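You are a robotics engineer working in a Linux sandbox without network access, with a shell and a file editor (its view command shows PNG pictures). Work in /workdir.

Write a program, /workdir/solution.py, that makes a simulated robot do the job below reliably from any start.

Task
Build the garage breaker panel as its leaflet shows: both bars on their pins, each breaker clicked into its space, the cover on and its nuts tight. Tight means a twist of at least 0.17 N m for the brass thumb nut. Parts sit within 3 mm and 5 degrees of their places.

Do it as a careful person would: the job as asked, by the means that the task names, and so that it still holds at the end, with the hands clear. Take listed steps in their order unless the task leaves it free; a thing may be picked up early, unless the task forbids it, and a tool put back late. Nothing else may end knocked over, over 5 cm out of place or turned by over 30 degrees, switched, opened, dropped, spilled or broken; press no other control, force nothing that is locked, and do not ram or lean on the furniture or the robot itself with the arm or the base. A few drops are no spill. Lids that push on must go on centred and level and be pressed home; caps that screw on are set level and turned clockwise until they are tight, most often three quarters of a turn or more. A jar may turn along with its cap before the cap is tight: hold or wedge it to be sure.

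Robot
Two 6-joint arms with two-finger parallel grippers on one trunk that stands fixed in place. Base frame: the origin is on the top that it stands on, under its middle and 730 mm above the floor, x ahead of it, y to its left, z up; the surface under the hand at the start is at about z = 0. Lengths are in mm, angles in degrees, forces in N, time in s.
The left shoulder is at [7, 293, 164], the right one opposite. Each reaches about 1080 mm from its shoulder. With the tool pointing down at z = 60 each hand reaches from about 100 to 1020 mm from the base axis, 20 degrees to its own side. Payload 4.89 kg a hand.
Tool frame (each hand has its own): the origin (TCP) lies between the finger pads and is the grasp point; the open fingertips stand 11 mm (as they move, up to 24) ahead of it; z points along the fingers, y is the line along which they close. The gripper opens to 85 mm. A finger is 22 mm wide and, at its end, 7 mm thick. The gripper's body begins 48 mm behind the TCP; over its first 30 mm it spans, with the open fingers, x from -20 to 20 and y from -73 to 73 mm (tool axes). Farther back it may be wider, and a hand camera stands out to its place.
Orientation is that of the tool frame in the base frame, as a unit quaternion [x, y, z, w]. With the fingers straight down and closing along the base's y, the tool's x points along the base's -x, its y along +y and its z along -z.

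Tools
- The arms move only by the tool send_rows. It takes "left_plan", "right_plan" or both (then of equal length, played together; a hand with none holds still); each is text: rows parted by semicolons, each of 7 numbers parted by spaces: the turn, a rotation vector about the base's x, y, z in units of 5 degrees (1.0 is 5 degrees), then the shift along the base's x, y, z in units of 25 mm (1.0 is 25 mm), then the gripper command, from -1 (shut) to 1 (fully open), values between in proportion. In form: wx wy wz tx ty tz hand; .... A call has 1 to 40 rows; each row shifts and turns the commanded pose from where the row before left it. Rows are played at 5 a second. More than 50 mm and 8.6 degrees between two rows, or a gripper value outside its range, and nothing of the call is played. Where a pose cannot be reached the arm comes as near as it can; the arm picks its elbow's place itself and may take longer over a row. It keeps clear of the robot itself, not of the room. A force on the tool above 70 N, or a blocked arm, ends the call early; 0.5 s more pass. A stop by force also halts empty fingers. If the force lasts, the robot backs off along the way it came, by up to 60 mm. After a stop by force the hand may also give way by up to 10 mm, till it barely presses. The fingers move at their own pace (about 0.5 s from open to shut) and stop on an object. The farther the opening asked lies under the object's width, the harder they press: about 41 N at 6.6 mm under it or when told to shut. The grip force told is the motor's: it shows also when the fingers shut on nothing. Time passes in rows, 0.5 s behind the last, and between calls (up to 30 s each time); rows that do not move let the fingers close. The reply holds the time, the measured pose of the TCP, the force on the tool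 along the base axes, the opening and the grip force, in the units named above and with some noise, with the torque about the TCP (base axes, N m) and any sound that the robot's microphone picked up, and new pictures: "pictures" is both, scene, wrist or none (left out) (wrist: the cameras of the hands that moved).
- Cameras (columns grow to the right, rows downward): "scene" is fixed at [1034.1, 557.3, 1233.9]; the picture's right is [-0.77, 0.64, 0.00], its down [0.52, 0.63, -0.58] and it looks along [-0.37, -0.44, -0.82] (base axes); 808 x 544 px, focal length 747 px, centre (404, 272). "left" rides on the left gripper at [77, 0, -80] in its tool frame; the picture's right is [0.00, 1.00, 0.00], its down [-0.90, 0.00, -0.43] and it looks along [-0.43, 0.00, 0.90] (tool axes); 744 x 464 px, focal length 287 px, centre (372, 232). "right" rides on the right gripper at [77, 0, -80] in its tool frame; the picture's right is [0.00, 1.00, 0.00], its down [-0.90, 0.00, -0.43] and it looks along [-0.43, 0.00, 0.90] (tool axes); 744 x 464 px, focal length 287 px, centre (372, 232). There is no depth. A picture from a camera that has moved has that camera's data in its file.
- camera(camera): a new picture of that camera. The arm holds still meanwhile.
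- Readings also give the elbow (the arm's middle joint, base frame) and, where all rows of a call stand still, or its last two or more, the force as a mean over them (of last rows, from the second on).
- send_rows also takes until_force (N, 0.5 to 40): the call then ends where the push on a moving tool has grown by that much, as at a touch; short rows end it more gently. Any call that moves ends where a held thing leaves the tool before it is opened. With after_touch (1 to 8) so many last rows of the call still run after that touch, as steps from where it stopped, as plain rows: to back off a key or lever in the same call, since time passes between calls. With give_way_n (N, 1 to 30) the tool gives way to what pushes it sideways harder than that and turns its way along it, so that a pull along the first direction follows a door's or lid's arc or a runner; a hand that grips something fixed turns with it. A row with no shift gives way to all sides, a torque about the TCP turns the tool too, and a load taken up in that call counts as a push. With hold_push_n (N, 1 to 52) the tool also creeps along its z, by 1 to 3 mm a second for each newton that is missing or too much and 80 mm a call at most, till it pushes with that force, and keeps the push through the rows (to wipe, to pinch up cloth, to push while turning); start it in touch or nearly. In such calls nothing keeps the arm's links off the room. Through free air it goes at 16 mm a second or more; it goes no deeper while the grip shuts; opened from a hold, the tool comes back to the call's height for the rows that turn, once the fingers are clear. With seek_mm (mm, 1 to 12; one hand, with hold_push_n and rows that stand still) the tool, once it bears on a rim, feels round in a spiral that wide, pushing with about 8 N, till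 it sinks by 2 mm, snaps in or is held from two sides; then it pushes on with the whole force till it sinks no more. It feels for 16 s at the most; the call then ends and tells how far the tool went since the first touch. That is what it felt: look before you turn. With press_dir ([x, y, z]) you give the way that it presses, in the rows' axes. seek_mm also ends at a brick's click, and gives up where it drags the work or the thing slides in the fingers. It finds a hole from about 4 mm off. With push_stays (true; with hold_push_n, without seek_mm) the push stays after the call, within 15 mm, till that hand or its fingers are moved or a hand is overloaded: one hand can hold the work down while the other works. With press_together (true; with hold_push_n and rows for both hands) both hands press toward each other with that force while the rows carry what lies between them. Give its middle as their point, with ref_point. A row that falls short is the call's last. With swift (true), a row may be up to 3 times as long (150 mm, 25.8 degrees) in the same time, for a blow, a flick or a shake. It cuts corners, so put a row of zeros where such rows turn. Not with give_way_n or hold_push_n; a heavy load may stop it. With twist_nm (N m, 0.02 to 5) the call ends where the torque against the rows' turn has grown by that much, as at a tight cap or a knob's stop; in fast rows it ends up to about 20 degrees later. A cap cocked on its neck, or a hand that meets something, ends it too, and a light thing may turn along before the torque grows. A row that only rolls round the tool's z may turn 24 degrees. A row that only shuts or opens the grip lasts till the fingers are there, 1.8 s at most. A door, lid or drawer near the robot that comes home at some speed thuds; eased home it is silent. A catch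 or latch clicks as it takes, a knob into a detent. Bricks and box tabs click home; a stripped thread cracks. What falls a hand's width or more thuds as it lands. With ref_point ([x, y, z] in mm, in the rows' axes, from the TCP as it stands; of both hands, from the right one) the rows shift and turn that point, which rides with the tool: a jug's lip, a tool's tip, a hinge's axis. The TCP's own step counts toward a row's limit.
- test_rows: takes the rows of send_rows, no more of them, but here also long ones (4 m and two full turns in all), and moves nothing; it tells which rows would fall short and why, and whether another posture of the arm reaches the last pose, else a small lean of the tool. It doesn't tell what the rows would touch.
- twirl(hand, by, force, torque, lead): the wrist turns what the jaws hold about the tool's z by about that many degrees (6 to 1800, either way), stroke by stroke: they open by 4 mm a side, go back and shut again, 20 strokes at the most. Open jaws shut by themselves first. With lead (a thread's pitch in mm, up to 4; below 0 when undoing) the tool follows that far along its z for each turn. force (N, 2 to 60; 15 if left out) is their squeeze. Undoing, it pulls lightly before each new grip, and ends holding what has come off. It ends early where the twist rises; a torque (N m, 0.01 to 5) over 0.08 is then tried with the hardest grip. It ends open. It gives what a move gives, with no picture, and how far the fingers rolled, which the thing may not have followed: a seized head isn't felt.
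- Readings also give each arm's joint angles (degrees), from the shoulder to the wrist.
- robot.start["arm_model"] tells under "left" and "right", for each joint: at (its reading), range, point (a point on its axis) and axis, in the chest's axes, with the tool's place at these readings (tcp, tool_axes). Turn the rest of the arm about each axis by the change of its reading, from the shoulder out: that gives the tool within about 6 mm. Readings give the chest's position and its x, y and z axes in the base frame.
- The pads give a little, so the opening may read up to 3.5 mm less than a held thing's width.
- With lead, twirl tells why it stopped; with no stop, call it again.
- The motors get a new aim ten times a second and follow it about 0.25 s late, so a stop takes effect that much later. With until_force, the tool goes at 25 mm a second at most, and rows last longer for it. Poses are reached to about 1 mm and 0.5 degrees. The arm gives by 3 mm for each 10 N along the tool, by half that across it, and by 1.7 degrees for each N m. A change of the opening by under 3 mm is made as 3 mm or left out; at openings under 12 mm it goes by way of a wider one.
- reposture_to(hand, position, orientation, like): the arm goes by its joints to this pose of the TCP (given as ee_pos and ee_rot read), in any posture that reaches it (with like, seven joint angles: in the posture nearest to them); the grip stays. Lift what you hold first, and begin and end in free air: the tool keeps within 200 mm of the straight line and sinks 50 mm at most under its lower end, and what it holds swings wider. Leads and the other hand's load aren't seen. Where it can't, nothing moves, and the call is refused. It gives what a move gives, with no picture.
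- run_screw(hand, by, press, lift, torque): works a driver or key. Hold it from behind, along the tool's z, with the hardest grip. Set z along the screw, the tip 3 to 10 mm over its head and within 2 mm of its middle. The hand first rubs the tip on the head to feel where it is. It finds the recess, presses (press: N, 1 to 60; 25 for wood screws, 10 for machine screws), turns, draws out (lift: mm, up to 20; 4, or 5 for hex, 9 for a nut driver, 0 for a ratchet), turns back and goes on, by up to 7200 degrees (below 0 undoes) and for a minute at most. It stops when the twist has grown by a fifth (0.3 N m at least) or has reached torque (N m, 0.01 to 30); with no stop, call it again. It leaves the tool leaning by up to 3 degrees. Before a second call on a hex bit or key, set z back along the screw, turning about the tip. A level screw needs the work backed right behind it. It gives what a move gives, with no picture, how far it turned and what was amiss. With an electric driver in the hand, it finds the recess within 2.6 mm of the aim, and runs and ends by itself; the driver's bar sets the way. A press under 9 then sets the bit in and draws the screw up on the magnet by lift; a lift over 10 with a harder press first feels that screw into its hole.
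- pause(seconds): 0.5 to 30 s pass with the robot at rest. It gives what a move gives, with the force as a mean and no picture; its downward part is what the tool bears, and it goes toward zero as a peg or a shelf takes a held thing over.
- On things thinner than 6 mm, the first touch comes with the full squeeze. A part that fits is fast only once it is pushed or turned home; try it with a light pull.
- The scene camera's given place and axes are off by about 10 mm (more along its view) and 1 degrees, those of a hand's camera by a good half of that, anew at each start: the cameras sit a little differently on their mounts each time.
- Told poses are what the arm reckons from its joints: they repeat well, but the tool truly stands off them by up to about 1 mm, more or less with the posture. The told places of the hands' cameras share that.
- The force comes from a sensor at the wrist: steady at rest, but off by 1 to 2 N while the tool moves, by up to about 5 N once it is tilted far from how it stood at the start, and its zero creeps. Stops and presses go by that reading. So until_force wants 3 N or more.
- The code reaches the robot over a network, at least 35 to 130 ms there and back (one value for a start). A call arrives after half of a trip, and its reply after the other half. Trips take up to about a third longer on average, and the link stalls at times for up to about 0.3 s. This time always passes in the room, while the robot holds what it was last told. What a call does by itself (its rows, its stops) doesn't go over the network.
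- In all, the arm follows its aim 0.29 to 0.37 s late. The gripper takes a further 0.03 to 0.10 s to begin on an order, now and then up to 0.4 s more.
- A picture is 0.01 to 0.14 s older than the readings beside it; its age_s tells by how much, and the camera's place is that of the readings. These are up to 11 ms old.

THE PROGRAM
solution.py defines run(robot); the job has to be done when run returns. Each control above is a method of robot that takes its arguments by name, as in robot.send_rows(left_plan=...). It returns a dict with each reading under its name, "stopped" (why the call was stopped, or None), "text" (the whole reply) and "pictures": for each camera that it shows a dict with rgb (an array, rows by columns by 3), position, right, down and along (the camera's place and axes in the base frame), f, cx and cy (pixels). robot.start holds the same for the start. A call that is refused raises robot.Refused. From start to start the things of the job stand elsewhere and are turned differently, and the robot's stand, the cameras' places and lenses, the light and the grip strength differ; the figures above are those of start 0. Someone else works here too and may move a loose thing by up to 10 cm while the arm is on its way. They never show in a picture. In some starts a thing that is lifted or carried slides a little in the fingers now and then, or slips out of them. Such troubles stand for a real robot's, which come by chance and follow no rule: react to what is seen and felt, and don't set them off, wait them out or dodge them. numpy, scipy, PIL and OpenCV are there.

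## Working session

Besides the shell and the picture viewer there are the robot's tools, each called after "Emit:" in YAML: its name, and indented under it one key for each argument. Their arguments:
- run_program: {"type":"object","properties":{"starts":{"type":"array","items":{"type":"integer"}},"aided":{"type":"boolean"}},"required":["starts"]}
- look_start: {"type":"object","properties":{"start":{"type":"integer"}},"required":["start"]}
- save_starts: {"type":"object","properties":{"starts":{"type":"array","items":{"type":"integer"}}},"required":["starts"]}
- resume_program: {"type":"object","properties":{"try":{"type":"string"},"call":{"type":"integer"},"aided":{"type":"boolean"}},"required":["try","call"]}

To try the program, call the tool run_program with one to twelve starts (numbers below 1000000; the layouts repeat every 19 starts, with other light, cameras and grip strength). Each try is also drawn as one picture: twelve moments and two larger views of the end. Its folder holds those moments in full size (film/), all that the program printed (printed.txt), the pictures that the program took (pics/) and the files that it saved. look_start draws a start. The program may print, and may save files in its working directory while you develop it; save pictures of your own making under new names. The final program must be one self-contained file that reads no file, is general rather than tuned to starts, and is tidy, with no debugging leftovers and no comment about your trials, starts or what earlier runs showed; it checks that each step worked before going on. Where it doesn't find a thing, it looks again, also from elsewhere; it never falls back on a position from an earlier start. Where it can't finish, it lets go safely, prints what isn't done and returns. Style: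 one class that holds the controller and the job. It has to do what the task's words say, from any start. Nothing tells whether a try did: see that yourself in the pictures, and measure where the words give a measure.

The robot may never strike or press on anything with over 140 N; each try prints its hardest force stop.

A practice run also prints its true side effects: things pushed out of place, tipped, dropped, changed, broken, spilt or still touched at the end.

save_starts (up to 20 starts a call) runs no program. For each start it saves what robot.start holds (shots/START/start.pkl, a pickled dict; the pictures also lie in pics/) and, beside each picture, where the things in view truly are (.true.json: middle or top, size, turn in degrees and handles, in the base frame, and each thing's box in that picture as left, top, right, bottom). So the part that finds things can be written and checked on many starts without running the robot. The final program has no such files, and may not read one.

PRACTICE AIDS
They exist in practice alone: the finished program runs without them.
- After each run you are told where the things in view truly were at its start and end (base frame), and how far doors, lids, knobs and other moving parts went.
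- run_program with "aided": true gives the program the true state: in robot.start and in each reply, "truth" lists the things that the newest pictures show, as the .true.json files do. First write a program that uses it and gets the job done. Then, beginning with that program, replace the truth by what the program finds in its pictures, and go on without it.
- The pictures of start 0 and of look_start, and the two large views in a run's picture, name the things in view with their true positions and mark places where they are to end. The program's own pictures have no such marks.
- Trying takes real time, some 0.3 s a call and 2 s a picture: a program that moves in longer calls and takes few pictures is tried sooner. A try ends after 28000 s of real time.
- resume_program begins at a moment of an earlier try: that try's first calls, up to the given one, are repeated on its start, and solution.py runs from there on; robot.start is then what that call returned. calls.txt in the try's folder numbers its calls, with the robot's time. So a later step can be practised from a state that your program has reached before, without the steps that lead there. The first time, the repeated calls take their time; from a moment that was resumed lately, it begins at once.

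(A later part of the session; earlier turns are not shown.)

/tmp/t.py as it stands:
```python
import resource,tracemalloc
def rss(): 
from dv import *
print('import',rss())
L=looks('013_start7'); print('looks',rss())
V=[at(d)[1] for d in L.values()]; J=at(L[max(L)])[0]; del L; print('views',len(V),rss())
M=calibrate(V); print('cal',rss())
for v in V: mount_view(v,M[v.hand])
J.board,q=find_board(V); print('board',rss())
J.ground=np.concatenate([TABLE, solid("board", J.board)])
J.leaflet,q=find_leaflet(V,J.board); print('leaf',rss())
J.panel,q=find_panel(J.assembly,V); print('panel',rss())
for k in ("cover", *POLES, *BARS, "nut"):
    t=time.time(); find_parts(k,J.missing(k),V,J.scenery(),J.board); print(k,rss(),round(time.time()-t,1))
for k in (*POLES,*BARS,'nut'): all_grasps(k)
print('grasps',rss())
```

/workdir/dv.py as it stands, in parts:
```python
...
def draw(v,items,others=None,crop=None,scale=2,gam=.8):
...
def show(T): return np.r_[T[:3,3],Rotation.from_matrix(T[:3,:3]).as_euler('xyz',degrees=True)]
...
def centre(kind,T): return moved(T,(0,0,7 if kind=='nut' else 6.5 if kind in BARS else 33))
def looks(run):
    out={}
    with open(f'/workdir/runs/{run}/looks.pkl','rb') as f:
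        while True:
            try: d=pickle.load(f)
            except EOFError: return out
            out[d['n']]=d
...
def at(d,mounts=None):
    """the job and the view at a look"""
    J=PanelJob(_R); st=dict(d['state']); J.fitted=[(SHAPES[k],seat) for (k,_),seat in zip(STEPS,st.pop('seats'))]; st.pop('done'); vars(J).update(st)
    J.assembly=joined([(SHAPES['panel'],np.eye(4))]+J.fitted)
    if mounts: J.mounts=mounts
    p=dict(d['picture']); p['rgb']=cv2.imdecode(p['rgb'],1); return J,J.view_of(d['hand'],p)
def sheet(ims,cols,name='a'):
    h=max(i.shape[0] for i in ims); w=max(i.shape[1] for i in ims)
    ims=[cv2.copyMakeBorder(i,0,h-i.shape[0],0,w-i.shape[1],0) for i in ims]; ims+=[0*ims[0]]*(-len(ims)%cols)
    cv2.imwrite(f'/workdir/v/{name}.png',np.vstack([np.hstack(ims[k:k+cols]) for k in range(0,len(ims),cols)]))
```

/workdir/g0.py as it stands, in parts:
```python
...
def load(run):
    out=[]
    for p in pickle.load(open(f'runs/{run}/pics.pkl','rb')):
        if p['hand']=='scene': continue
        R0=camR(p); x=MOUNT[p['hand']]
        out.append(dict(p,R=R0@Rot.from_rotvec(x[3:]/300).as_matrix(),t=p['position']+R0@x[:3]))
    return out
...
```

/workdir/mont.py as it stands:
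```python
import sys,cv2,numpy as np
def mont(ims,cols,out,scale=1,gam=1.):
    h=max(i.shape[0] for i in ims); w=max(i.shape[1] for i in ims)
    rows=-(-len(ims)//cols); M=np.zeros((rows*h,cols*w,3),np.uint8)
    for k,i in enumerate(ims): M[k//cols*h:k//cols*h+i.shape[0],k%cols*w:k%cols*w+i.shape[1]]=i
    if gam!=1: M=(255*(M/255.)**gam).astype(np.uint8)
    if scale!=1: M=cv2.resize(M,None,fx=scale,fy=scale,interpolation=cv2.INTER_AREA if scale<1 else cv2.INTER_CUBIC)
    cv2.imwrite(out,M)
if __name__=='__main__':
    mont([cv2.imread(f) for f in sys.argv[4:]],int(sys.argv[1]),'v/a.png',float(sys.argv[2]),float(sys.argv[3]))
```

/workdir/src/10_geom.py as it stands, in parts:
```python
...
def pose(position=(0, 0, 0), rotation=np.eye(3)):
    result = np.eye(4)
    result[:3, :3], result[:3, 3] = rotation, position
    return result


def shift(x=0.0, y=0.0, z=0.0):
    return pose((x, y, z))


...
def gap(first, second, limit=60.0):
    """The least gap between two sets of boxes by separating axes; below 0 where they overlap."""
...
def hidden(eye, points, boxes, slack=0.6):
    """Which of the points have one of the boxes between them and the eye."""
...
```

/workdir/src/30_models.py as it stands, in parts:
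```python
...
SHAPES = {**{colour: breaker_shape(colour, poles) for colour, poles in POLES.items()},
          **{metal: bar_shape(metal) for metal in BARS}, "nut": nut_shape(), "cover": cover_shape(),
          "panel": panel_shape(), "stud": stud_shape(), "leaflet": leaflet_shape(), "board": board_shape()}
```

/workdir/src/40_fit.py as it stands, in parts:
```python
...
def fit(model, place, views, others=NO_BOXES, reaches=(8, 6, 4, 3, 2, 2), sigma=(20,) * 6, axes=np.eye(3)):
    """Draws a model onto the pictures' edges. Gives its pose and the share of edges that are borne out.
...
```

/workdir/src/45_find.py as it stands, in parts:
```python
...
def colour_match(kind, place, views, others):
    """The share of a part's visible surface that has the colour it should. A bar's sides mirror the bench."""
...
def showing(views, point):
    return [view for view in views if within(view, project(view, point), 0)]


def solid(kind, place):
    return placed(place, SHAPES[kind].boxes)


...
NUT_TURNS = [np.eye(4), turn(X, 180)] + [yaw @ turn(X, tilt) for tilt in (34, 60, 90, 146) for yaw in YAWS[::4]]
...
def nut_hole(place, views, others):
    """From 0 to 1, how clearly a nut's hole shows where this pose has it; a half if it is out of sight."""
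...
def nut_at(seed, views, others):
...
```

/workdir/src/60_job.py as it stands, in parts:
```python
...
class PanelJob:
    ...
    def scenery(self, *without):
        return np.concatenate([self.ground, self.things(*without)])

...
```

```bash
cd /workdir && cat devwrap.txt mk.sh par.sh dv.py fake.py detect_test.txt plan_test.txt; ls runs | tail -20
```

```text
# ======================= development wrapper
import pickle, sys, time, traceback, re, copy
RESUME = None
np.set_printoptions(linewidth=220, suppress=True, precision=1)
LOG = open("log.txt", "w")
LOOKS = open("looks.pkl", "wb")
def log(*a): print(*a, file=LOG, flush=True)
def six(T): return np.r_[T[:3, 3], Rotation.from_matrix(T[:3, :3]).as_rotvec(degrees=True)]
def stack():
    f, names = sys._getframe(1), []
    while f:
        if f.f_code.co_qualname.startswith("PanelJob.") and "<" not in f.f_code.co_name: names.append(f.f_code.co_name)
        f = f.f_back
    return ">".join(n for n in names[::-1] if n not in ("build", "install", "advance", "send", "move"))
NAMES = {'white': 'white', 'green': 'green', 'blue': 'blue', 'red': 'red', 'yellow': 'yellow', 'silver': 'neutral', 'copper': 'ground', 'nut': 'brass', 'cover': 'panel cover'}
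def middle(kind, T): return moved(T, (0, 0, 7 if kind == 'nut' else 6.5 if kind in BARS else 10 if kind == 'cover' else 33))
class Spy:
    def __init__(s, robot): s.r, s.start, s.Refused, s.n, s.truth, s.job = robot, robot.start, robot.Refused, 0, [], None
    def __getattr__(s, name):
        f = getattr(s.r, name)
        def call(**k):
            try: r = f(**k)
            except s.Refused as e:
                log("REFUSED", stack(), name, e); raise
            s.n += 1
            if r.get("pictures"): s.truth = r.get("truth") or []
            h = k.get("hand") or k.get("camera") or ("left" if "left_plan" in k else "right")
            rows = k.get(h + "_plan", "").count(";") + 1
            heard = re.findall(r"heard: [^\n]*", r["text"]) + re.findall(r"[^\n.]*leant[^\n.]*", r["text"])
            if name == "camera":
                p = dict(r["pictures"][h]); p["rgb"] = cv2.imencode(".png", np.asarray(p["rgb"], np.uint8))[1]
                pickle.dump(dict(n=s.n, stack=stack(), hand=h, picture=p, state=state(s.job), truth=s.truth), LOOKS); LOOKS.flush()
                log(s.n, stack(), "CAM", h[0])
            else:
                log(s.n, "%.0f" % r["clock"], stack(), "" if name == "send_rows" else name, h[0], rows, k.get("until_force", ""), np.array(r[h + "_ee_pos"]),
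                    "F", np.array(r[h + "_contact_force"]), "M %.2f %.2f %.2f" % tuple(r[h + "_torque"]), "w", r[h + "_grip_width"], (r["stopped"] or "")[:150], *heard,
                    *([r["text"][:400].replace("\n", " ")] if name == "twirl" else []))
            return r
        return call
def state(J):
    d = {k: v for k, v in vars(J).items() if k not in ("robot", "troubles", "assembly", "fitted", "reading")}
    d["done"], d["seats"] = len(J.fitted), [seat for _, seat in J.fitted]
    d["reading"] = {k: v for k, v in J.reading.items() if k not in ("pictures", "truth")}
    return d
def truth_err(kind, T):
    c = [np.array(t["centre"]) - middle(kind, T) for t in SPY.truth if t["name"].startswith(NAMES[kind])]
    return min(c, key=np.linalg.norm) if c else None
_rated, _fit, _find = rated, fit, find_parts
def rated(kind, place, views, others, **o):
    T, q = _rated(kind, place, views, others, **o)
    who = sys._getframe(1).f_code.co_qualname
    if who.startswith("PanelJob.") and "<" not in who:
        log("     rated", who[9:], kind, "%.2f" % q, "moved", np.r_[difference(place, T)], "truth-est", truth_err(kind, T) if len(views) == 1 else "")
    return T, q
def fit(model, place, *a, **o):
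    T, q = _fit(model, place, *a, **o)
    who = sys._getframe(1).f_code.co_qualname
    if who.startswith("PanelJob."): log("     fit", who[9:], len(model.boxes), "%.2f" % q, "moved", np.r_[difference(place, T)])
    return T, q
def find_parts(kind, count, *a):
    F = _find(kind, count, *a)
    log("     find", kind, count, [(middle(kind, T).round().tolist(), quarter_turns(T), round(float(q), 2)) for T, q in F[:count + 1]])
    return F
class DevJob(PanelJob):
    def plan(s, kind, seat):
        if sys._getframe(1).f_code.co_name == "advance": pickle.dump(state(s), open("state_%d.pkl" % SPY.n, "wb"))
        t = time.time(); p = super().plan(kind, seat)
        if not p:
            log("PLAN call", SPY.n, "step", len(s.fitted), kind, "NONE", "%.0fs" % (time.time() - t)); return p
        log("PLAN call", SPY.n, "step", len(s.fitted), kind, p.part.kind, p.hand, "HANDOVER" if p.final else "ASIDE %s" % six(p.spot) if p.spot is not None else "", "cost %.1f" % p.cost,
            "part", six(p.part.place), "w", p.grasp.width, "tilt %.0f" % np.degrees(np.arccos(min(1, -(p.part.place @ p.grasp.tool)[2, 2]))))
        return p
    def gauge(s, hand, view):
        part = s.held[hand]; before = part.grip
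        super().gauge(hand, view)
        log("     gauge", part.kind, "moved(tool axes)", np.r_[difference(before, part.grip)], "truth-est", truth_err(part.kind, s.tool(hand) @ part.grip))
    def take_stock(s, views):
        super().take_stock(views); log("STOCK leaflet", six(s.leaflet), "panel", six(s.panel), "missing", {k: s.missing(k) for k in NAMES if s.missing(k)})
    def advance(s, kind, seat):
        try: return super().advance(kind, seat)
        except s.troubles as e:
            log("SETBACK", e); raise
def run(robot):
    global SPY
    SPY = Spy(robot)
    if RESUME:
        d = pickle.load(open("/workdir/runs/%s/state_%d.pkl" % RESUME, "rb")); SPY.n = RESUME[1]
        SPY.start = pickle.load(open("/workdir/shots/0/start.pkl", "rb"))
    J = SPY.job = DevJob(SPY)
    if RESUME:
        J.fitted = [(SHAPES[k], seat) for (k, _), seat in zip(STEPS, d.pop("seats"))]; d.pop("done"); vars(J).update(d); J.reading = robot.start
        J.assembly = joined([(SHAPES["panel"], np.eye(4))] + J.fitted); J.get_bearings = lambda: None
    t = time.time()
    try: J.build()
    except Exception:
        log(traceback.format_exc()); print(traceback.format_exc()[-900:])
    print("calls", SPY.n, "clock", J.reading["clock"], "real %.0f" % (time.time() - t), "cpu %.0f" % time.process_time())
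#!/bin/bash
# mk.sh final | dev [RUN CALL]
cd /workdir; cat src/*.py > solution.py
if [ "$1" != final ]; then cat devwrap.txt >> solution.py; [ -n "$2" ] && sed -i "s/^RESUME = None/RESUME = ('$2', $3)/" solution.py; fi
python -c "import ast;ast.parse(open('/workdir/solution.py').read())" && wc -l solution.py
#!/bin/bash
export OMP_NUM_THREADS=1 OPENBLAS_NUM_THREADS=1
python - 0 "${@:2}" < $1 > /tmp/o0 2>&1 &
python - 1 "${@:2}" < $1 > /tmp/o1 2>&1; wait; sort -s -n /tmp/o0 /tmp/o1
import glob,pickle,time,os,data
for f in sorted(glob.glob('/workdir/src/[1-6]*.py')): exec(compile(open(f).read(),f,'exec'))
from mont import mont
np.set_printoptions(linewidth=200,suppress=True,precision=2)
ARM={'left':(np.array([60,420,164.]),-1),'right':(np.array([60,-420,164.]),1)}
def mkview(p):
    if 'tools' not in p:
        T=pose(p['position'],np.array([p['right'],p['down'],p['along']]).T)@inverse(CAMERA_MOUNT); p=dict(p,tools={h:T for h in HANDS},widths={h:85 for h in HANDS},truth=None,tag='')
    B=np.concatenate([placed(p['tools'][h],gripper_boxes(p['widths'][h])) for h in HANDS])
    v=take_view(p,p['hand'],B); v.tag=p['tag']; v.tools=p['tools']; v.widths=p['widths']; v.truth=p['truth']; return v
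def views(s,survey=True):
    V=[mkview(p) for p in data.pics(s)]; f=f'/workdir/v/cal{s}.pkl'
    if not os.path.exists(f): pickle.dump(calibrate([v for v in V if v.tag=='survey']),open(f,'wb'))
    M=pickle.load(open(f,'rb'))
    for v in V: v.camera=v.told@M[v.hand]
    return [v for v in V if v.tag=='survey' or not survey]
def runviews(run,s=0):
    M=pickle.load(open(f'/workdir/v/cal{s}.pkl','rb')); V=[mkview(p) for p in pickle.load(open(f'/workdir/runs/{run}/pics.pkl','rb')) if p['hand']!='scene']
    for v in V: v.camera=v.told@M[v.hand]
    return V
def views(s,survey=True):
    V=[mkview(p) for p in data.pics(s)]; f=f'/workdir/v/cal{s}.pkl'
    if not os.path.exists(f): pickle.dump(calibrate([v for v in V if v.tag=='survey']),open(f,'wb'))
    M=pickle.load(open(f,'rb'))
    for v in V: mount_view(v,M[v.hand])
    return [v for v in V if v.tag=='survey' or not survey]
def draw(v,items,others=None,crop=None,scale=2,gam=.8):
    im=cv2.resize((255*(v.rgb[:,:,::-1]/255.)**gam).astype(np.uint8),None,fx=scale,fy=scale,interpolation=cv2.INTER_CUBIC)
    for k,(m,T) in enumerate(items):
        O=np.concatenate([NO_BOXES]+[placed(t,n.boxes) for j,(n,t) in enumerate(items) if j!=k])
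        i,c=visible_edges(m,T,v,O)
        for u in project(v,moved(T,m.edges[i,:3])):
            cv2.circle(im,tuple(((u+.5)*scale*16-8).astype(int)),12 if scale>1.5 else 6,(255,0,255) if k%2 else (0,255,0),-1,cv2.LINE_AA,4)
    if crop is not None:
        c,r=crop; u=((project(v,np.array(c,float))+.5)*scale).astype(int); im=cv2.copyMakeBorder(im,r,r,r,r,0); u=np.clip(u,0,[744*scale,464*scale]).astype(int); im=im[u[1]:u[1]+2*r,u[0]:u[0]+2*r]
    return im
def T_of(t): return shift(*t['centre'][:2],t['foot_top_z'][0])@turn(Z,t['yaw'])
def show(T): return np.r_[T[:3,3],Rotation.from_matrix(T[:3,:3]).as_euler('xyz',degrees=True)]
def runviews(run,s=0):
    M=pickle.load(open(f'/workdir/v/cal{s}.pkl','rb')); V=[mkview(p) for p in pickle.load(open(f'/workdir/runs/{run}/pics.pkl','rb')) if p['hand']!='scene']
    for v in V: mount_view(v,M[v.hand])
    return V
def resid(m,items,key,others=NO_BOXES):
    R={}
    for v,T in items:
        i,c=visible_edges(m,T,v,others)
        if not len(i): continue
        o,sc,J=match_edges(m,T,v,i,c,4); d=np.linalg.norm(moved(T,m.edges[i,:3])-v.camera[:3,3],axis=1)/287
        for k,oo,ss,jj in zip(i,o*d,sc,J):
            if ss>.3: R.setdefault(key(m.edges[k],m.paints[k]),[]).append(np.r_[unit(jj[:3])@T[:3,:3],oo])
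    for k in sorted(R,key=str):
        a=np.array(R[k])
        if k is None or len(a)<20: continue
        x=least_squares(lambda x:np.r_[a[:,:3]@x-a[:,3],.3*x],np.zeros(3),loss='cauchy',f_scale=.4).x
        print(k,len(a),'shift',x,'med',np.median(a[:,3]).round(2),'mad',np.median(abs(a[:,:3]@x-a[:,3])).round(2))
NAMES={'white':'white','green':'green','blue':'blue','red':'red','yellow':'yellow','silver':'neutral','copper':'ground','nut':'brass'}
COUNT={'silver':1,'copper':1,'white':1,'green':1,'blue':4,'red':3,'yellow':1,'nut':4}
def centre(kind,T): return moved(T,(0,0,7 if kind=='nut' else 6.5 if kind in BARS else 33))
def looks(run):
    out={}
    with open(f'/workdir/runs/{run}/looks.pkl','rb') as f:
        while True:
            try: d=pickle.load(f)
            except EOFError: return out
            out[d['n']]=d
class _R:
    class Refused(Exception): pass
    start=pickle.load(open('/workdir/shots/0/start.pkl','rb'))
def at(d,mounts=None):
    """the job and the view at a look"""
    J=PanelJob(_R); st=dict(d['state']); J.fitted=[(SHAPES[k],seat) for (k,_),seat in zip(STEPS,st.pop('seats'))]; st.pop('done'); vars(J).update(st)
    J.assembly=joined([(SHAPES['panel'],np.eye(4))]+J.fitted)
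    if mounts: J.mounts=mounts
    p=dict(d['picture']); p['rgb']=cv2.imdecode(p['rgb'],1); return J,J.view_of(d['hand'],p)
def sheet(ims,cols,name='a'):
    h=max(i.shape[0] for i in ims); w=max(i.shape[1] for i in ims)
    ims=[cv2.copyMakeBorder(i,0,h-i.shape[0],0,w-i.shape[1],0) for i in ims]; ims+=[0*ims[0]]*(-len(ims)%cols)
    cv2.imwrite(f'/workdir/v/{name}.png',np.vstack([np.hstack(ims[k:k+cols]) for k in range(0,len(ims),cols)]))
"""Kinematic stand-in for the robot, to try the planner offline."""
from dv import *
import dv,copy,traceback
class Fake:
    class Refused(Exception): pass
    def __init__(s,n):
        s.start=pickle.load(open(f'/workdir/shots/{n}/start.pkl','rb')); s.r={k:v for k,v in s.start.items() if k!='pictures'}; s.rows=0; s.calls=0; s.expect={}; s.job=None; s.worst={}
        s.r.update(text='',stopped=None)
    def put(s,h,T):
        q=arm_inverse(*ARM[h],T)
        if q is None: print('   !! unreachable row',h,show(T),[f.name for f in traceback.extract_stack()[-6:-2]]); return
        s.r[h+'_ee_pos']=T[:3,3]; s.r[h+'_ee_rot']=Rotation.from_matrix(T[:3,:3]).as_quat(); s.r[h+'_joint angles']=np.insert(q,2,0)
    def send_rows(s,**k):
        s.calls+=1; s.r=dict(s.r); J=s.job; J.reading=s.r
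        for h in HANDS:
            if h+'_plan' not in k: continue
            for row in k[h+'_plan'].split(';'):
                a=np.array(row.split(),float); T=J.tool(h); s.rows+=1
                assert np.linalg.norm(a[:3])*5<=8.6 and np.linalg.norm(a[3:6])*25<=50,row
                s.put(h,pose(T[:3,3]+a[3:6]*25,turn(a[:3],5)[:3,:3]@T[:3,:3]))
                w=(a[6]+1)/2*85; s.r[h+'_grip_width']=max(w,s.expect.get(h,0))
                if J.board is not None and abs(a[:6]).max()>.5:
                    B=J.arm_boxes(h); O=J.arm_boxes(OTHER[h])
                    who=[f.name for f in traceback.extract_stack() if f.filename.endswith('60_job.py')]
                    for name,g in (('links',arm_gap(B[:6],J.things(),20)),('hand',gap(B[6:],J.things(),20)),('other',gap(B[:18],O[:18],20))):
                        key=(name,'>'.join(w for w in who[-4:-1] if w not in('move','advance')))
                        s.worst[key]=min(s.worst.get(key,20),round(float(g),1))
        return s.r
    def twirl(s,**k): s.calls+=1; return dict(s.r,stopped='torque asked')
class Off(PanelJob):
    def look(s,h): s.pics+=1
    def review(s,*a): pass
    def gauge(s,*a): pass
    def sight(s,h,v,seat): return s.panel@seat
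    def click(s,h): return True
    def take(s,h,part,place,g): s.robot.expect[h]=g.width; super().take(h,part,place,g)
    def set_down(s,h,place): s.aim=settled(s.held[h].kind,place,s.ground); super().set_down(h,place)
    def inspect(s,kind,point): s.close_looks(point); s.loose.append(SimpleNamespace(kind=kind,place=s.aim))
    def take_stock(s,*a): s.log.append('SLIDE %.0f'%(inverse(s.leaflet_home)@s.leaflet)[0,3])
    def plan(s,kind,seat):
        t=time.time(); p=super().plan(kind,seat)
        if not p: s.log.append('%s NONE %.0fs'%(kind,time.time()-t)); return p
        tilt=np.degrees(np.arccos(min(1,-(p.part.place@p.grasp.tool)[2,2])))
        s.log.append('%s%s:%s%s t%.0f c%.0f %.0fs%s'%(kind[:3],'' if p.part.kind==kind else '>'+p.part.kind[:3],p.hand[0],'H' if p.final else 'A' if p.spot is not None else '',tilt,p.cost,time.time()-t,' TIGHT' if s.strain(p.hand,p.part.place@p.grasp.tool,s.things(p.part)) is None else '')); return p
def offline(n):
    r=Fake(n); J=Off(r); r.job=J; J.reading=r.r; J.pics=0; J.log=[]
    vars(J).update(pickle.load(open(f'/workdir/v/job{n}.pkl','rb')))
    J.board=J.board@turn(Z,180*(moved(inverse(J.board),J.room[0,:3])[1]<0)); J.leaflet=J.leaflet_home=pose(J.room[0,:3],J.room[0,6:].reshape(3,3))@inverse(pose(SHAPES['leaflet'].boxes[0,:3],SHAPES['leaflet'].boxes[0,6:].reshape(3,3))); del J.room
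    for h in HANDS: r.put(h,PARK[h])
    dv.rated=lambda k,p,*a,**o:(p,1); dv.right_way_round=lambda k,p,*a:p
    return J
def play(n):
    J=offline(n); t=time.time()
    try:
        for kind,seat in STEPS:
            for _ in range(12):
                if J.advance(kind,seat): break
            else: raise RuntimeError('loop')
        J.let_go(); res='OK'
    except RuntimeError as e: res='FAIL '+str(e)
    print(n,res,'%.0fs rows %d calls %d pics %d'%(time.time()-t,J.robot.rows,J.robot.calls,J.pics),'; '.join(J.log),{k:v for k,v in J.robot.worst.items() if v<3},flush=True)
    return J
COL={'white':(230,230,230),'green':(60,160,60),'blue':(200,100,40),'red':(40,40,220),'yellow':(40,210,230),'silver':(170,170,170),'copper':(40,90,180),'nut':(30,150,190),'cover':(200,200,200)}
def topview(J,extra=None,k=.55):
    im=np.full((int(900*k),int(1300*k),3),255,np.uint8); px=lambda P:np.c_[(650-P[:,1])*k,(1000-P[:,0])*k].astype(np.int32)
    def boxes(B,c,fill=True):
        for C in corners(B):
            h=cv2.convexHull(px(C))
            if fill: cv2.fillConvexPoly(im,h,c)
            cv2.polylines(im,[h],True,(0,0,0) if fill else c,1)
    boxes(J.ground[1:],(190,220,240)); boxes(placed(J.board,BEYOND),(200,200,255),False); boxes(J.things()[:1],(255,0,0),False); boxes(placed(J.panel,J.assembly.boxes[:4]),(120,120,120))
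    for p in J.loose:
        B=solid(p.kind,p.place)
        if p.kind in POLES: boxes(B[:1],(70,70,70)); boxes(B[1:],COL[p.kind])
        else: boxes(B,COL[p.kind])
    if extra is not None: boxes(extra,(255,0,255),False)
    return im
def upto(n):
    J=offline(n)
    try:
        for kind,seat in STEPS:
            for _ in range(5):
                if J.advance(kind,seat): break
            else: raise RuntimeError('loop')
    except RuntimeError as e: pass
    pickle.dump(({k:getattr(J,k) for k in ('board','panel','bare_wood','ground','leaflet','loose')},[s for _,s in J.fitted]),open(f'/workdir/v/fail{n}.pkl','wb'))
    return J
def failed(n):
    J=offline(n); d,seats=pickle.load(open(f'/workdir/v/fail{n}.pkl','rb')); vars(J).update(d)
    J.fitted=[(SHAPES[k],seat) for (k,_),seat in zip(STEPS,seats)]; J.assembly=joined([(SHAPES['panel'],np.eye(4))]+J.fitted); return J
import collections
def why_reach(J,hand,tool,ob):
    q=arm_inverse(*J.arms[hand],tool)
    if q is None: return 'ik'
    links,gr=arm_forward(*J.arms[hand],q)[1],placed(tool,sweep(OPEN,OPEN,0))
    g=arm_gap(links,ob[:1],7)
    if g<=3: return 'leaf%d'%(g//10*10)
    if arm_gap(links,ob,7)<=3: return 'links'
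    if gap(gr,links[:3],16)<=15: return 'self'
    if gap(np.r_[links,gr],J.parked[OTHER[hand]],26)<=25: return 'parked'
    return None
def why(J,part,grasps):
    C=collections.Counter(); things=J.things(part)
    for g,like in itertools.product(grasps,like_turns(part.kind)):
        tool=part.place@like@g.tool; tilt=np.degrees(np.arccos(np.clip(-tool[2,2],-1,1)))
        if tilt>STEEPEST: continue
        B=placed(tool,sweep(g.width,g.width+6,STANDOFF))
        if gap(B,J.ground,2)<=1.4: C['ground']+=1; continue
        if gap(B,things,8)<=1.4: C['room' if gap(B,J.things()[:7],8)<=1.4 else 'things']+=1; continue
        C[(g.width,int(tilt//15*15))+tuple(next(filter(None,(why_reach(J,h,t,things) for t in (tool, tool @ shift(z=-STANDOFF), shift(z=HOVER) @ tool))),'OK') for h in HANDS)]+=1
    return dict(C)
from dv import *
import sys,dv
class R:
    class Refused(Exception): pass
def job(s):
    r=R(); r.start=pickle.load(open(f'shots/{s}/start.pkl','rb')); return PanelJob(r)
S=[int(a) for a in sys.argv[2:]] or list(range(19))
for s in S[int(sys.argv[1])::2]:
    V=views(s); V=[v for k,v in enumerate(V) if k not in (3,9)]; tr=data.truth(s); t0=time.time()
    J=job(s); J.survey=lambda sp:V[2:]; J.move=J.park=lambda *a,**k:None; it=iter(V); J.view_of=lambda *a:next(it)
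    M=pickle.load(open(f'v/cal{s}.pkl','rb')); dv.calibrate=lambda v:M
    VA=views(s,False); J.close_looks=lambda c:(log.append("INSPECT"),sorted([v for v in showing(VA,c) if not hidden(v.camera[:3,3],c[None],v.robot)[0]],key=lambda v:np.linalg.norm(v.camera[:3,3]-c))[:3])[1]
    log=[]; fp=dv.__dict__.setdefault('fp0',dv.find_parts)
    def spy(kind,n,*a):
        t=time.time();F=fp(kind,n,*a); log.append(kind[:3]+' '+' '.join(('|' if k==n else '')+'%.2f'%q for k,(T,q) in enumerate(F[:n+1]) if k>=n-1)); return F
    dv.find_parts=spy
    if len(S)==1:
        import cProfile; cProfile.run('J.get_bearings()','/tmp/prof'); import pstats; pstats.Stats('/tmp/prof').sort_stats('cumtime').print_stats(28)
    else: J.get_bearings()
    E=[]
    for t in tr:
        P=[p for p in J.loose if p.kind!='cover' and t['name'].startswith(NAMES[p.kind])]
        if P: E.append(min(np.linalg.norm(t['centre']-centre(p.kind,p.place)) for p in P))
    print(s,round(time.time()-t0),len(J.loose),'maxerr %.1f'%max(E),'; '.join(log),[quarter_turns(p.place) for p in J.loose if p.kind in (*BARS,'nut')],flush=True)
    pickle.dump({k:getattr(J,k) for k in ('board','panel','bare_wood','ground','room','loose')},open(f'v/job{s}.pkl','wb'))
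from fake import *
import sys
S=[int(a) for a in sys.argv[2:]] or list(range(19))
for s in S[int(sys.argv[1])::2]: play(s)
011_start0
011_start13
011_start16
011_start17
012_start1
012_start4
012_start7
012_start8
013_start1
013_start10
013_start12
013_start13
013_start14
013_start16
013_start18
013_start2
013_start4
013_start6
013_start7
013_start9
```

```bash
cd /workdir && cat >> dv.py <<'EOF'
def some_looks(run,keep):
    out={}
    with open(f'/workdir/runs/{run}/looks.pkl','rb') as f:
        while True:
            try: d=pickle.load(f)
            except EOFError: return out
            if keep(d['n']): out[d['n']]=d
EOF
sed -i "s/L=looks('013_start2')/L=some_looks('013_start2',lambda n:n<30)/" /tmp/t.py && python - < /tmp/t.py; sed -n 1,75p runs/013_start2/log.txt | cut -c1-220 | grep -v "survey"
```

```text
import (102, 102)
[6, 8, 10, 12, 14, 16, 19, 21, 23, 25, 27, 29]
looks (110, 112)
views (185, 185)
cal (199, 259) 1.5177357196807861
board 0.2633746505360395 (208, 259) 2.562206268310547
leaflet 0.7132885724987675 (218, 259) 3.1477041244506836
cover [0.55, 0.55, 0.34, 0.15, 0.05, 0.01, 0.0] (212, 259) 6
white [0.53, 0.06, 0.0] (239, 280) 11
green [0.5, 0.0] (297, 296) 12
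blue [0.54, 0.48, 0.45, 0.43, 0.0] (301, 301) 15
red [0.46, 0.45, 0.44] (305, 305) 18
yellow [0.37, 0.0] (309, 308) 20
silver [0.36, 0.06, 0.03, 0.03, 0.02, 0.01, 0.0, 0.0, 0.0, 0.0] (309, 309) 21
copper [0.24, 0.02, 0.01, 0.01, 0.0, 0.0, 0.0, 0.0, 0.0] (309, 309) 23
nut [0.47, 0.46, 0.4, 0.14, 0.05, 0.02, 0.0] (319, 318) 29
inspect ('nut', array([253.59,  10.43, 102.61]))
inspect ('nut', array([764.74, 204.96,   6.28]))
(319, 318)
1 2 get_bearings  r 4  [ 639.4 -363.3  380.1] F [-0.5  0.4 -0.2] M -0.05 -0.06 -0.01 w 85.1 
2 4 get_bearings>park>travel  r 7  [ 450.4 -410.1  379.6] F [ 0.7  0.3 -0.1] M -0.01 0.09 0.01 w 85.1 
3 5 get_bearings  l 2  [542.  144.4 380.1] F [ 0.1  0.2 -0.5] M -0.04 0.03 -0.01 w 85.1 
4 7 get_bearings>park>travel  l 9  [449.7 410.  379.6] F [0.2 0.2 0. ] M 0.00 0.03 -0.03 w 85.1 
     find cover 1 [([580.0, 329.0, 33.0], 0, 0.56), ([580.0, 329.0, 33.0], 0, 0.56)]
     find white 1 [([684.0, -25.0, 31.0], 1, 0.53), ([606.0, 37.0, 28.0], 1, 0.01)]
     find green 1 [([800.0, -176.0, 26.0], 1, 0.49)]
     find blue 4 [([502.0, -183.0, 21.0], 1, 0.53), ([689.0, -152.0, 21.0], 1, 0.47), ([678.0, -395.0, 21.0], 1, 0.47), ([649.0, -306.0, 21.0], 1, 0.46)]
     find red 3 [([606.0, -381.0, 21.0], 1, 0.47), ([737.0, -326.0, 21.0], 1, 0.46), ([713.0, -106.0, 44.0], 0, 0.44)]
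     find yellow 1 [([432.0, -323.0, 17.0], 1, 0.37), ([726.0, -11.0, 14.0], 1, 0.0)]
     find silver 1 [([481.0, -287.0, 26.0], 0, 0.38), ([331.0, -126.0, -0.0], 0, 0.03)]
     find copper 1 [([531.0, -284.0, 26.0], 0, 0.27), ([510.0, 34.0, 42.0], 1, 0.05)]
     find nut 4 [([701.0, 94.0, 18.0], 0, 0.46), ([758.0, 92.0, 18.0], 0, 0.46), ([755.0, 5.0, 18.0], 0, 0.41), ([254.0, 10.0, 105.0], 2, 0.13), ([763.0, 205.0, 5.0], 1, 0.04)]
     rated review cover 0.56 moved [ 0.   0.  -0.1  0.1  0.  -0. ] truth-est 
     rated review white 0.53 moved [-0. -0.  0. -0.  0.  0.] truth-est 
     rated review green 0.50 moved [-0. -0. -0. -0. -0. -0.] truth-est 
     rated review blue 0.53 moved [ 0. -0. -0. -0. -0. -0.] truth-est 
     rated review blue 0.54 moved [0. 0. 0. 0. 0. 0.] truth-est 
     rated review blue 0.58 moved [ 0.  -0.  -0.1 -0.1 -0.  -0. ] truth-est 
     rated review blue 0.45 moved [-0.  0. -0.  0.  0.  0.] truth-est 
     rated review red 0.45 moved [ 0. -0. -0. -0. -0.  0.] truth-est 
     rated review red 0.46 moved [ 0.  0. -0. -0.  0. -0.] truth-est 
     rated review red 0.45 moved [-0.1  0.   0.   0.   0.1 -0.1] truth-est 
     rated review yellow 0.38 moved [ 0. -0. -0. -0.  0. -0.] truth-est 
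     rated review silver 0.37 moved [-0. -0. -0. -0.  0.  0.] truth-est 
     rated review copper 0.27 moved [-0.  0.  0. -0.  0. -0.] truth-est 
     rated review nut 0.39 moved [ 0.  -0.  -0.   0.   0.  -0.1] truth-est 
     rated review nut 0.39 moved [ 0.  -0.  -0.  -0.   0.  -0.8] truth-est 
     rated review nut 0.35 moved [-0.  -0.   0.  -0.   0.   0.1] truth-est 
STOCK leaflet [322.6  31.7  -0.   -0.   -0.   95.1] panel [537.8  21.   11.9  -0.    0.   93.4] missing {'nut': 1}
PLAN call 30 step 0 silver silver right  cost 3.9 part [ 480.9 -287.3   19.2    0.     0.    93.3] w 12 tilt 0
31 53 pick>travel  r 13  [ 481.1 -287.9  125.8] F [ 0.  -0.2  0.3] M 0.03 0.00 0.02 w 18.0 
32 pick>look CAM r
     rated review red 0.68 moved [ 0.1 -0.2 -0.  -0.   0.   0.1] truth-est [ 0.5  0.1 -0.4]
     rated review yellow 0.34 moved [ 0.8  0.3 -0.1  0.  -0.1 -0. ] truth-est [ 0.3 -0.8 -0.6]
     rated review silver 0.45 moved [ 0.6 -0.8  0.   0.   0.   0.1] truth-est [0.6 0.1 0.3]
     rated review copper 0.37 moved [ 0.2 -0.3 -0.   0.   0.   0. ] truth-est [ 0.9 -0.3  0.3]
33 58 pick>take  r 10 7 [ 481.7 -288.1   45.8] F [ 0.  -0.1  0.1] M 0.02 0.00 0.02 w 18.0 
34 59 pick>take>grip  r 2  [ 481.7 -288.1   45.9] F [0.  0.1 0.4] M 0.03 0.00 0.02 w 12.1 
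35 60 lift  r 3 18 [ 481.8 -288.4   61. ] F [ 0.1  0.5 -1.6] M -0.06 0.03 0.00 w 12.1 
36 62 lift  r 5  [ 481.6 -287.3  134.5] F [ 0.1  0.2 -1.2] M -0.01 0.00 0.00 w 12.1 
37 69 lower>travel  r 27  [478.2  17.5 132.7] F [ 0.  -0.4 -0.5] M 0.06 0.00 0.01 w 12.1 
38 lower>look CAM r
     gauge silver moved(tool axes) [0.3 0.8 0.1 0.  0.2 0.1] truth-est [ 1.6 -0.1 -0.4]
     fit sight 36 0.50 moved [-1.   0.4 -0.1  0.   0.   0. ]
39 73 lower>feel_in  r 7 9 [477.   17.8  84.5] F [ 0.   0.5 -0.5] M -0.06 0.01 0.01 w 12.1 
40 76 lower>feel_in  r 12 6 [478.3  18.2  69. ] F [-0.3  0.3  0.9] M -0.04 -0.03 0.02 w 12.1 stopped in row 11 (right hand): the force on the tool changed by as much as was asked; the commanded pose now lies on the row's
41 77 release>grip  r 2  [478.3  18.2  69. ] F [-0.2  0.3  0.3] M -0.04 -0.02 0.01 w 16.7 
42 79 confirm>back_off  r 5  [478.2  17.9 149.4] F [-0.1  0.3 -0.5] M -0.04 0.01 0.01 w 16.7 
```

```bash
cd /workdir && sed -n 585,720p runs/013_start2/log.txt | cut -c1-220 | grep -v "survey" | head -70
```

```text
403 1437 tighten  r 16  [ 612.3 -107.5   96.1] F [ 0.5  0.1 -0.2] M -0.01 0.08 -0.03 w 34.4 
404 1477 tighten twirl r 1  [ 613.7 -107.9   95.2] F [ 0.3  0.6 -0.3] M -0.09 0.04 -0.02 w 37.3 the twist at the wrist rose to the torque asked for clock: 1476.7 left_ee_pos: [450.3, 410.4, 380.2] left_ee_rot: [0.0, 1.0,
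405 1479 confirm>back_off  r 5  [ 613.5 -108.4  175.2] F [-0.1  0.4 -0.9] M -0.03 -0.02 -0.02 w 34.0 
406 confirm>look CAM r
     fit sight 84 0.43 moved [-0.5  0.4 -0.   0.  -0.   0.1]
     rated confirm nut 0.30 moved [-0.1 -0.4  0.3 -0.   0.   0. ] truth-est [ 0.3 -0.5 -0.5]
SETBACK no nut part is in sight
407 1483 let_go>park>travel  r 14  [ 450.2 -410.   379.8] F [ 0.4  0.7 -0.2] M -0.07 0.05 -0.03 w 34.0 
     find nut 1 [([762.0, 207.0, 8.0], 1, 0.07), ([254.0, 11.0, 102.0], 2, 0.06)]
STOCK leaflet [322.7  30.7  -0.   -0.   -0.   95.1] panel [537.7  20.8  11.6   0.   -0.   93.4] missing {'nut': 1}
SETBACK no nut part is in sight
     find nut 1 [([764.0, 204.0, 3.0], 1, 0.02), ([610.0, -104.0, 88.0], 2, 0.02)]
460 1600 take_stock>inspect>close_looks>travel  r 12  [ 610. -103.  135.] F [ 0.6 -0.5 -0.1] M 0.09 0.09 -0.02 w 85.1 
461 take_stock>inspect>close_looks>look CAM r
462 1606 take_stock>inspect>close_looks>travel  r 20  [ 609.6 -104.8  134.5] F [ 0.4  0.5 -0.2] M -0.05 0.06 -0.02 w 85.1 
463 take_stock>inspect>close_looks>look CAM r
464 1609 take_stock>inspect>close_looks>travel  r 11  [ 609.9 -103.8  135.3] F [ 0.2  0.5 -0.2] M -0.06 0.04 -0.02 w 85.1 
465 take_stock>inspect>close_looks>look CAM r
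     find nut 1 [([607.0, -110.0, 87.0], 0.5, 0.03), ([486.0, -118.0, 86.0], 0.5, 0.03)]
STOCK leaflet [322.7  31.2  -0.1  -0.   -0.   95.1] panel [537.8  20.6  11.6  -0.    0.   93.4] missing {'nut': 1}
SETBACK no nut part is in sight
466 1615 let_go>park>travel  r 13  [ 449.9 -410.1  380. ] F [ 0.4  0.5 -0.5] M -0.03 0.07 -0.02 w 85.1 
     find nut 1 [([768.0, 204.0, 6.0], 0.5, 0.11), ([528.0, 10.0, 87.0], 2, 0.03)]
493 1681 take_stock>inspect>close_looks>travel  l 15  [528.1  10.2 134.3] F [0.7 0.9 0.1] M -0.11 0.13 -0.03 w 84.8 
494 take_stock>inspect>close_looks>look CAM l
495 1686 take_stock>inspect>close_looks>travel  l 20  [527.9  10.2 134.6] F [0.2 0.6 0. ] M -0.07 0.03 0.00 w 84.8 
496 take_stock>inspect>close_looks>look CAM l
497 1690 take_stock>inspect>close_looks>travel  l 11  [527.4   9.7 135.6] F [ 0.5  0.6 -0.5] M -0.08 0.09 -0.02 w 84.8 
498 take_stock>inspect>close_looks>look CAM l
     find nut 1 [([530.0, 10.0, 89.0], 1, 0.05), ([603.0, -99.0, 85.0], 0.5, 0.05)]
STOCK leaflet [322.6  32.7  -0.1  -0.   -0.   95.1] panel [537.8  21.   11.7  -0.    0.   93.4] missing {'nut': 1}
SETBACK no nut part is in sight
499 1696 let_go>park>travel  l 15  [450.1 409.8 380.1] F [ 0.6  0.4 -0.3] M -0.02 0.07 -0.01 w 84.8 
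```

```bash
cd /workdir && cat > /tmp/t.py <<'EOF'
from dv import *
L=some_looks('013_start2',lambda n:n<40); K=sorted(L)
J,_=at(L[K[13]]); V=[at(L[k],J.mounts)[1] for k in K[:12]]
tr=[t for k in K[:12] for t in L[k]['truth'] if t['name'].startswith('brass') and t['centre'][1]>150]; print(tr[0])
c=np.array(tr[0]['centre']); W=showing(V,c)
T,q=nut_at(c+(0,0,2),W,J.scenery()); print(show(T),q,centre('nut',T),nut_hole(T,W,J.scenery()),fit(SHAPES['nut'],T,W,J.scenery())[1],colour_match('nut',T,W,J.scenery()),gap(solid('nut',T),J.scenery()))
print(show(J.board))
sheet([draw(v,[(SHAPES['nut'],T)][:m],crop=(c,100),scale=6) for m in (0,1) for v in W],len(W))
EOF
python - < /tmp/t.py
```

```text
Traceback (most recent call last):
  File "<stdin>", line 4, in <module>
IndexError: list index out of range
```

```bash
cd /workdir && sed -i "s/^tr=.*/tr=[t for t in data.truth(2) if t['name'].startswith('brass')]; print([t['centre'] for t in tr]); tr=[t for t in tr if t['centre'][1]>150]/" /tmp/t.py && python - < /tmp/t.py
```

```text
[[759.0, 93.0, 19.0], [756.0, 5.0, 19.0]]Traceback (most recent call last):
  File "<stdin>", line 5, in <module>
IndexError: list index out of range
```

```bash
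cd /workdir && sed -i "s/^tr=.*/tr=[dict(centre=(766,204,7))]/" /tmp/t.py && python - < /tmp/t.py
```

```text
[756.98 204.76   1.53  59.98  -0.    91.12] 0.042997375089344744 [763.04 204.88   5.03] 0.5 0.2874047272046354 0.7447003245353698 -6.167984992388668
[595.03  58.55  -0.07  -0.01   0.    93.39]
```

View /workdir/v/a.png

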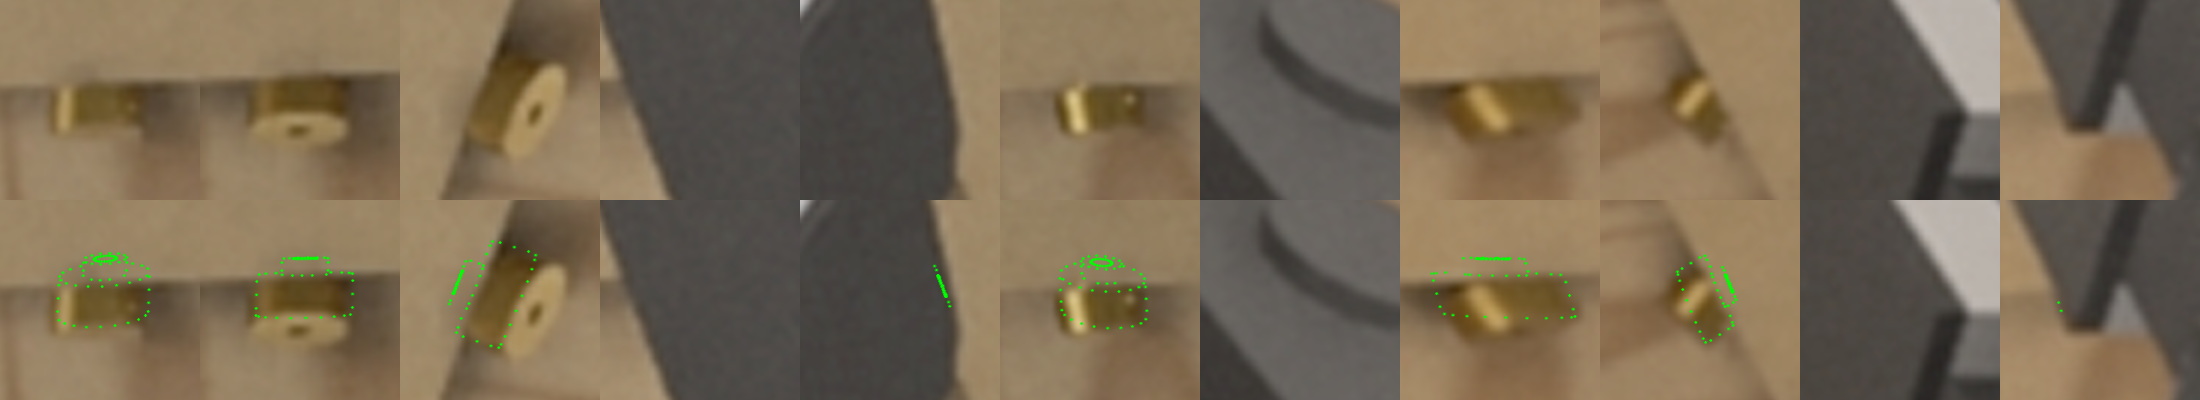

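```bash
cd /workdir && cat > /tmp/t.py <<'EOF'
from dv import *
L=some_looks('013_start2',lambda n:n<40); K=sorted(L)
J,_=at(L[K[13]]); V=[at(L[k],J.mounts)[1] for k in K[:12]]
old=pickle.load(open('v/job2.pkl','rb'))
for p in old['loose']:
    if p.kind=='nut': print(show(p.place),p.place[:3,2])
c=np.array([766,204,7.]); W=showing(V,c); O=J.scenery()
R=[]
for rest in NUT_TURNS:
    T,q=fit(SHAPES['nut'],pose(c)@rest@shift(z=-9),W,O,(8,6,4,3,2,2),(20,20,20,10,10,20))
    R.append((q,T))
R.sort(key=lambda r:-r[0])
for q,T in R[:6]: print(round(q,2),centre('nut',T),T[:3,2],'hole',round(nut_hole(T,W,O),2),'col',round(colour_match('nut',T,W,O),2),'gap',[round(gap(solid('nut',T),O[k:k+1]),1) for k in (0,1)])
T=R[0][1]
W=[v for v in W if not hidden(v.camera[:3,3],c[None],v.robot)[0]]
sheet([draw(v,[(SHAPES['nut'],T),(SHAPES['board'],J.board)][:m],crop=(c,130),scale=7) for m in (0,2) for v in W],len(W))
EOF
python - < /tmp/t.py
```

```text
[701.74  94.41  11.95  -0.     0.    12.21] [0. 0. 1.]
[758.85  92.9   11.96   0.     0.    -0.55] [ 0. -0.  1.]
[755.13   5.46  11.99   0.     0.     5.43] [ 0. -0.  1.]
[762.89 203.43   2.95  34.04  -0.01  97.48] [0.55 0.07 0.83]
0.35 [763.61 204.88   4.99] [0.83 0.03 0.56] hole 0.5 col 0.83 gap [-6.2, -0.8]
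0.33 [767.63 205.62   6.02] [-0.86 -0.01 -0.51] hole 0.5 col 0.79 gap [-7.3, 0.1]
0.33 [763.59 204.8    5.45] [0.82 0.01 0.58] hole 0.5 col 0.79 gap [-5.5, -1.0]
0.32 [764.19 204.87   5.49] [0.78 0.02 0.62] hole 0.5 col 0.81 gap [-5.7, -0.5]
0.32 [764.1  205.     5.53] [0.78 0.   0.62] hole 0.5 col 0.82 gap [-5.4, -0.7]
0.31 [764.25 205.33   4.98] [ 0.8  -0.02  0.6 ] hole 0.5 col 0.82 gap [-6.2, -0.7]
```

View /workdir/v/a.png

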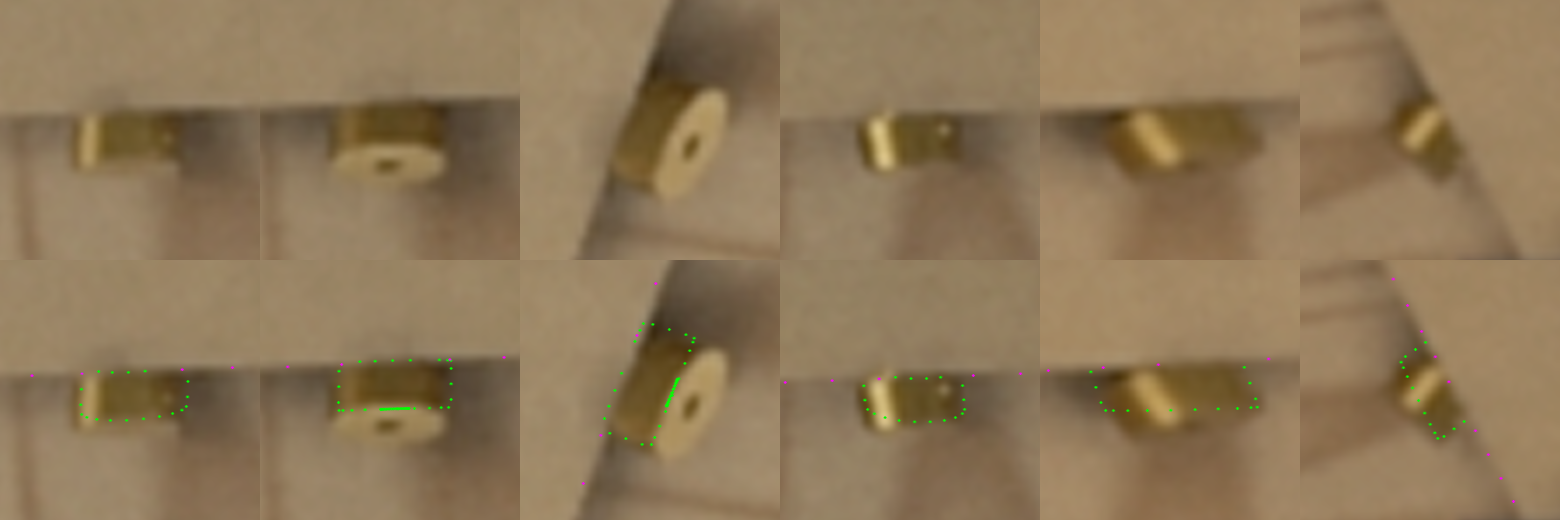

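```bash
cd /workdir && cat > /tmp/t.py <<'EOF'
from dv import *
L=some_looks('013_start2',lambda n:n<40); K=sorted(L)
J,_=at(L[K[13]]); V=[at(L[k],J.mounts)[1] for k in K[:12]]
old=pickle.load(open('v/job2.pkl','rb'))
T0=[p.place for p in old['loose'] if p.kind=='nut'][-1]
c=np.array([766,204,7.]); W=showing(V,c); O=J.scenery()
def rep(T,q): print(round(q,2),centre('nut',T),T[:3,2],'hole',round(nut_hole(T,W,O),2),'col',round(colour_match('nut',T,W,O),2),'gap',[round(gap(solid('nut',T),O[k:k+1]),1) for k in (0,1)])
for re in ((2,2),(3,3,2,2),(8,6,4,3)):
  for s in (0.2,5): T,q=fit(SHAPES['nut'],T0,W,O,re,(20,20,20,s,s,20)); rep(T,q)
T,q=fit(SHAPES['nut'],T0,W,O,(2,2),(20,20,20,.2,.2,20))
level=(20,20,20,.2,.2,20); nearest=sorted(W, key=lambda v: np.linalg.norm(v.camera[:3, 3] - c))[:5]
print([ (v.camera[:3,3].round(),hidden(v.camera[:3,3],c[None],v.robot)[0]) for v in nearest])
R=sorted([fit(SHAPES["nut"], pose(c) @ rest @ shift(z=-9), nearest, O, (8, 6, 4, 3), level) for rest in NUT_TURNS],key=lambda r:-r[1])
for t,q in R[:10]: rep(t,q)
W=[v for v in W if not hidden(v.camera[:3,3],c[None],v.robot)[0]]
sheet([draw(v,[(SHAPES['nut'],T),(SHAPES['board'],J.board)][:m],crop=(c,130),scale=7) for m in (2,) for v in W],len(W))
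EOF
python - < /tmp/t.py
```

```text
0.27 [766.99 204.51   7.02] [0.56 0.05 0.83] hole 0.5 col 0.53 gap [-1.7, 0.2]
0.29 [766.09 204.54   7.14] [0.63 0.05 0.78] hole 0.5 col 0.84 gap [-2.3, -0.2]
0.25 [766.2  204.68   6.83] [0.56 0.01 0.83] hole 0.4 col 0.58 gap [-1.9, -0.6]
0.29 [765.75 204.89   6.74] [0.66 0.04 0.75] hole 0.5 col 0.82 gap [-3.0, -0.2]
0.24 [766.06 204.94   6.62] [ 0.56 -0.01  0.83] hole 0.37 col 0.6 gap [-2.1, -0.9]
0.29 [764.7  204.71   6.53] [0.72 0.03 0.69] hole 0.5 col 0.82 gap [-3.7, -0.4]
[(array([504., 257., 403.]), np.False_), (array([515., 363., 392.]), np.False_), (array([522.,  36., 407.]), np.True_), (array([512., -21., 398.]), np.True_), (array([521., -32., 410.]), np.True_)]
0.4 [765.2  208.44  -5.83] [-0.56 -0.66  0.5 ] hole 0.5 col 0.81 gap [-17.0, -1.5]
0.39 [762.2  205.     6.37] [ 0.87 -0.03  0.5 ] hole 0.5 col 0.77 gap [-4.8, -2.5]
0.33 [761.39 205.44   7.89] [ 0.87 -0.03  0.5 ] hole 0.5 col 0.74 gap [-3.3, -3.2]
0.33 [762.76 205.15   5.93] [0.87 0.02 0.5 ] hole 0.5 col 0.75 gap [-5.3, -1.6]
0.3 [765.49 205.19  -1.64] [-0.86 -0.08  0.5 ] hole 0.5 col 0.72 gap [-12.8, 2.0]
0.26 [766.7  204.59   1.85] [-0.56  0.   -0.83] hole 0.29 col 0.77 gap [-10.2, -2.5]
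0.25 [767.32 203.06   2.22] [ 0.56 -0.03  0.83] hole 0.37 col 0.59 gap [-6.5, 0.1]
0.25 [764.88 204.8    4.49] [-0.54 -0.14 -0.83] hole 0.24 col 0.68 gap [-7.6, -4.6]
0.24 [767.46 205.36   1.72] [ 0.52 -0.21  0.83] hole 0.18 col 0.58 gap [-7.0, -0.1]
0.24 [767.15 205.75   2.88] [ 0.5  -0.25  0.83] hole 0.16 col 0.61 gap [-5.9, -0.3]
```

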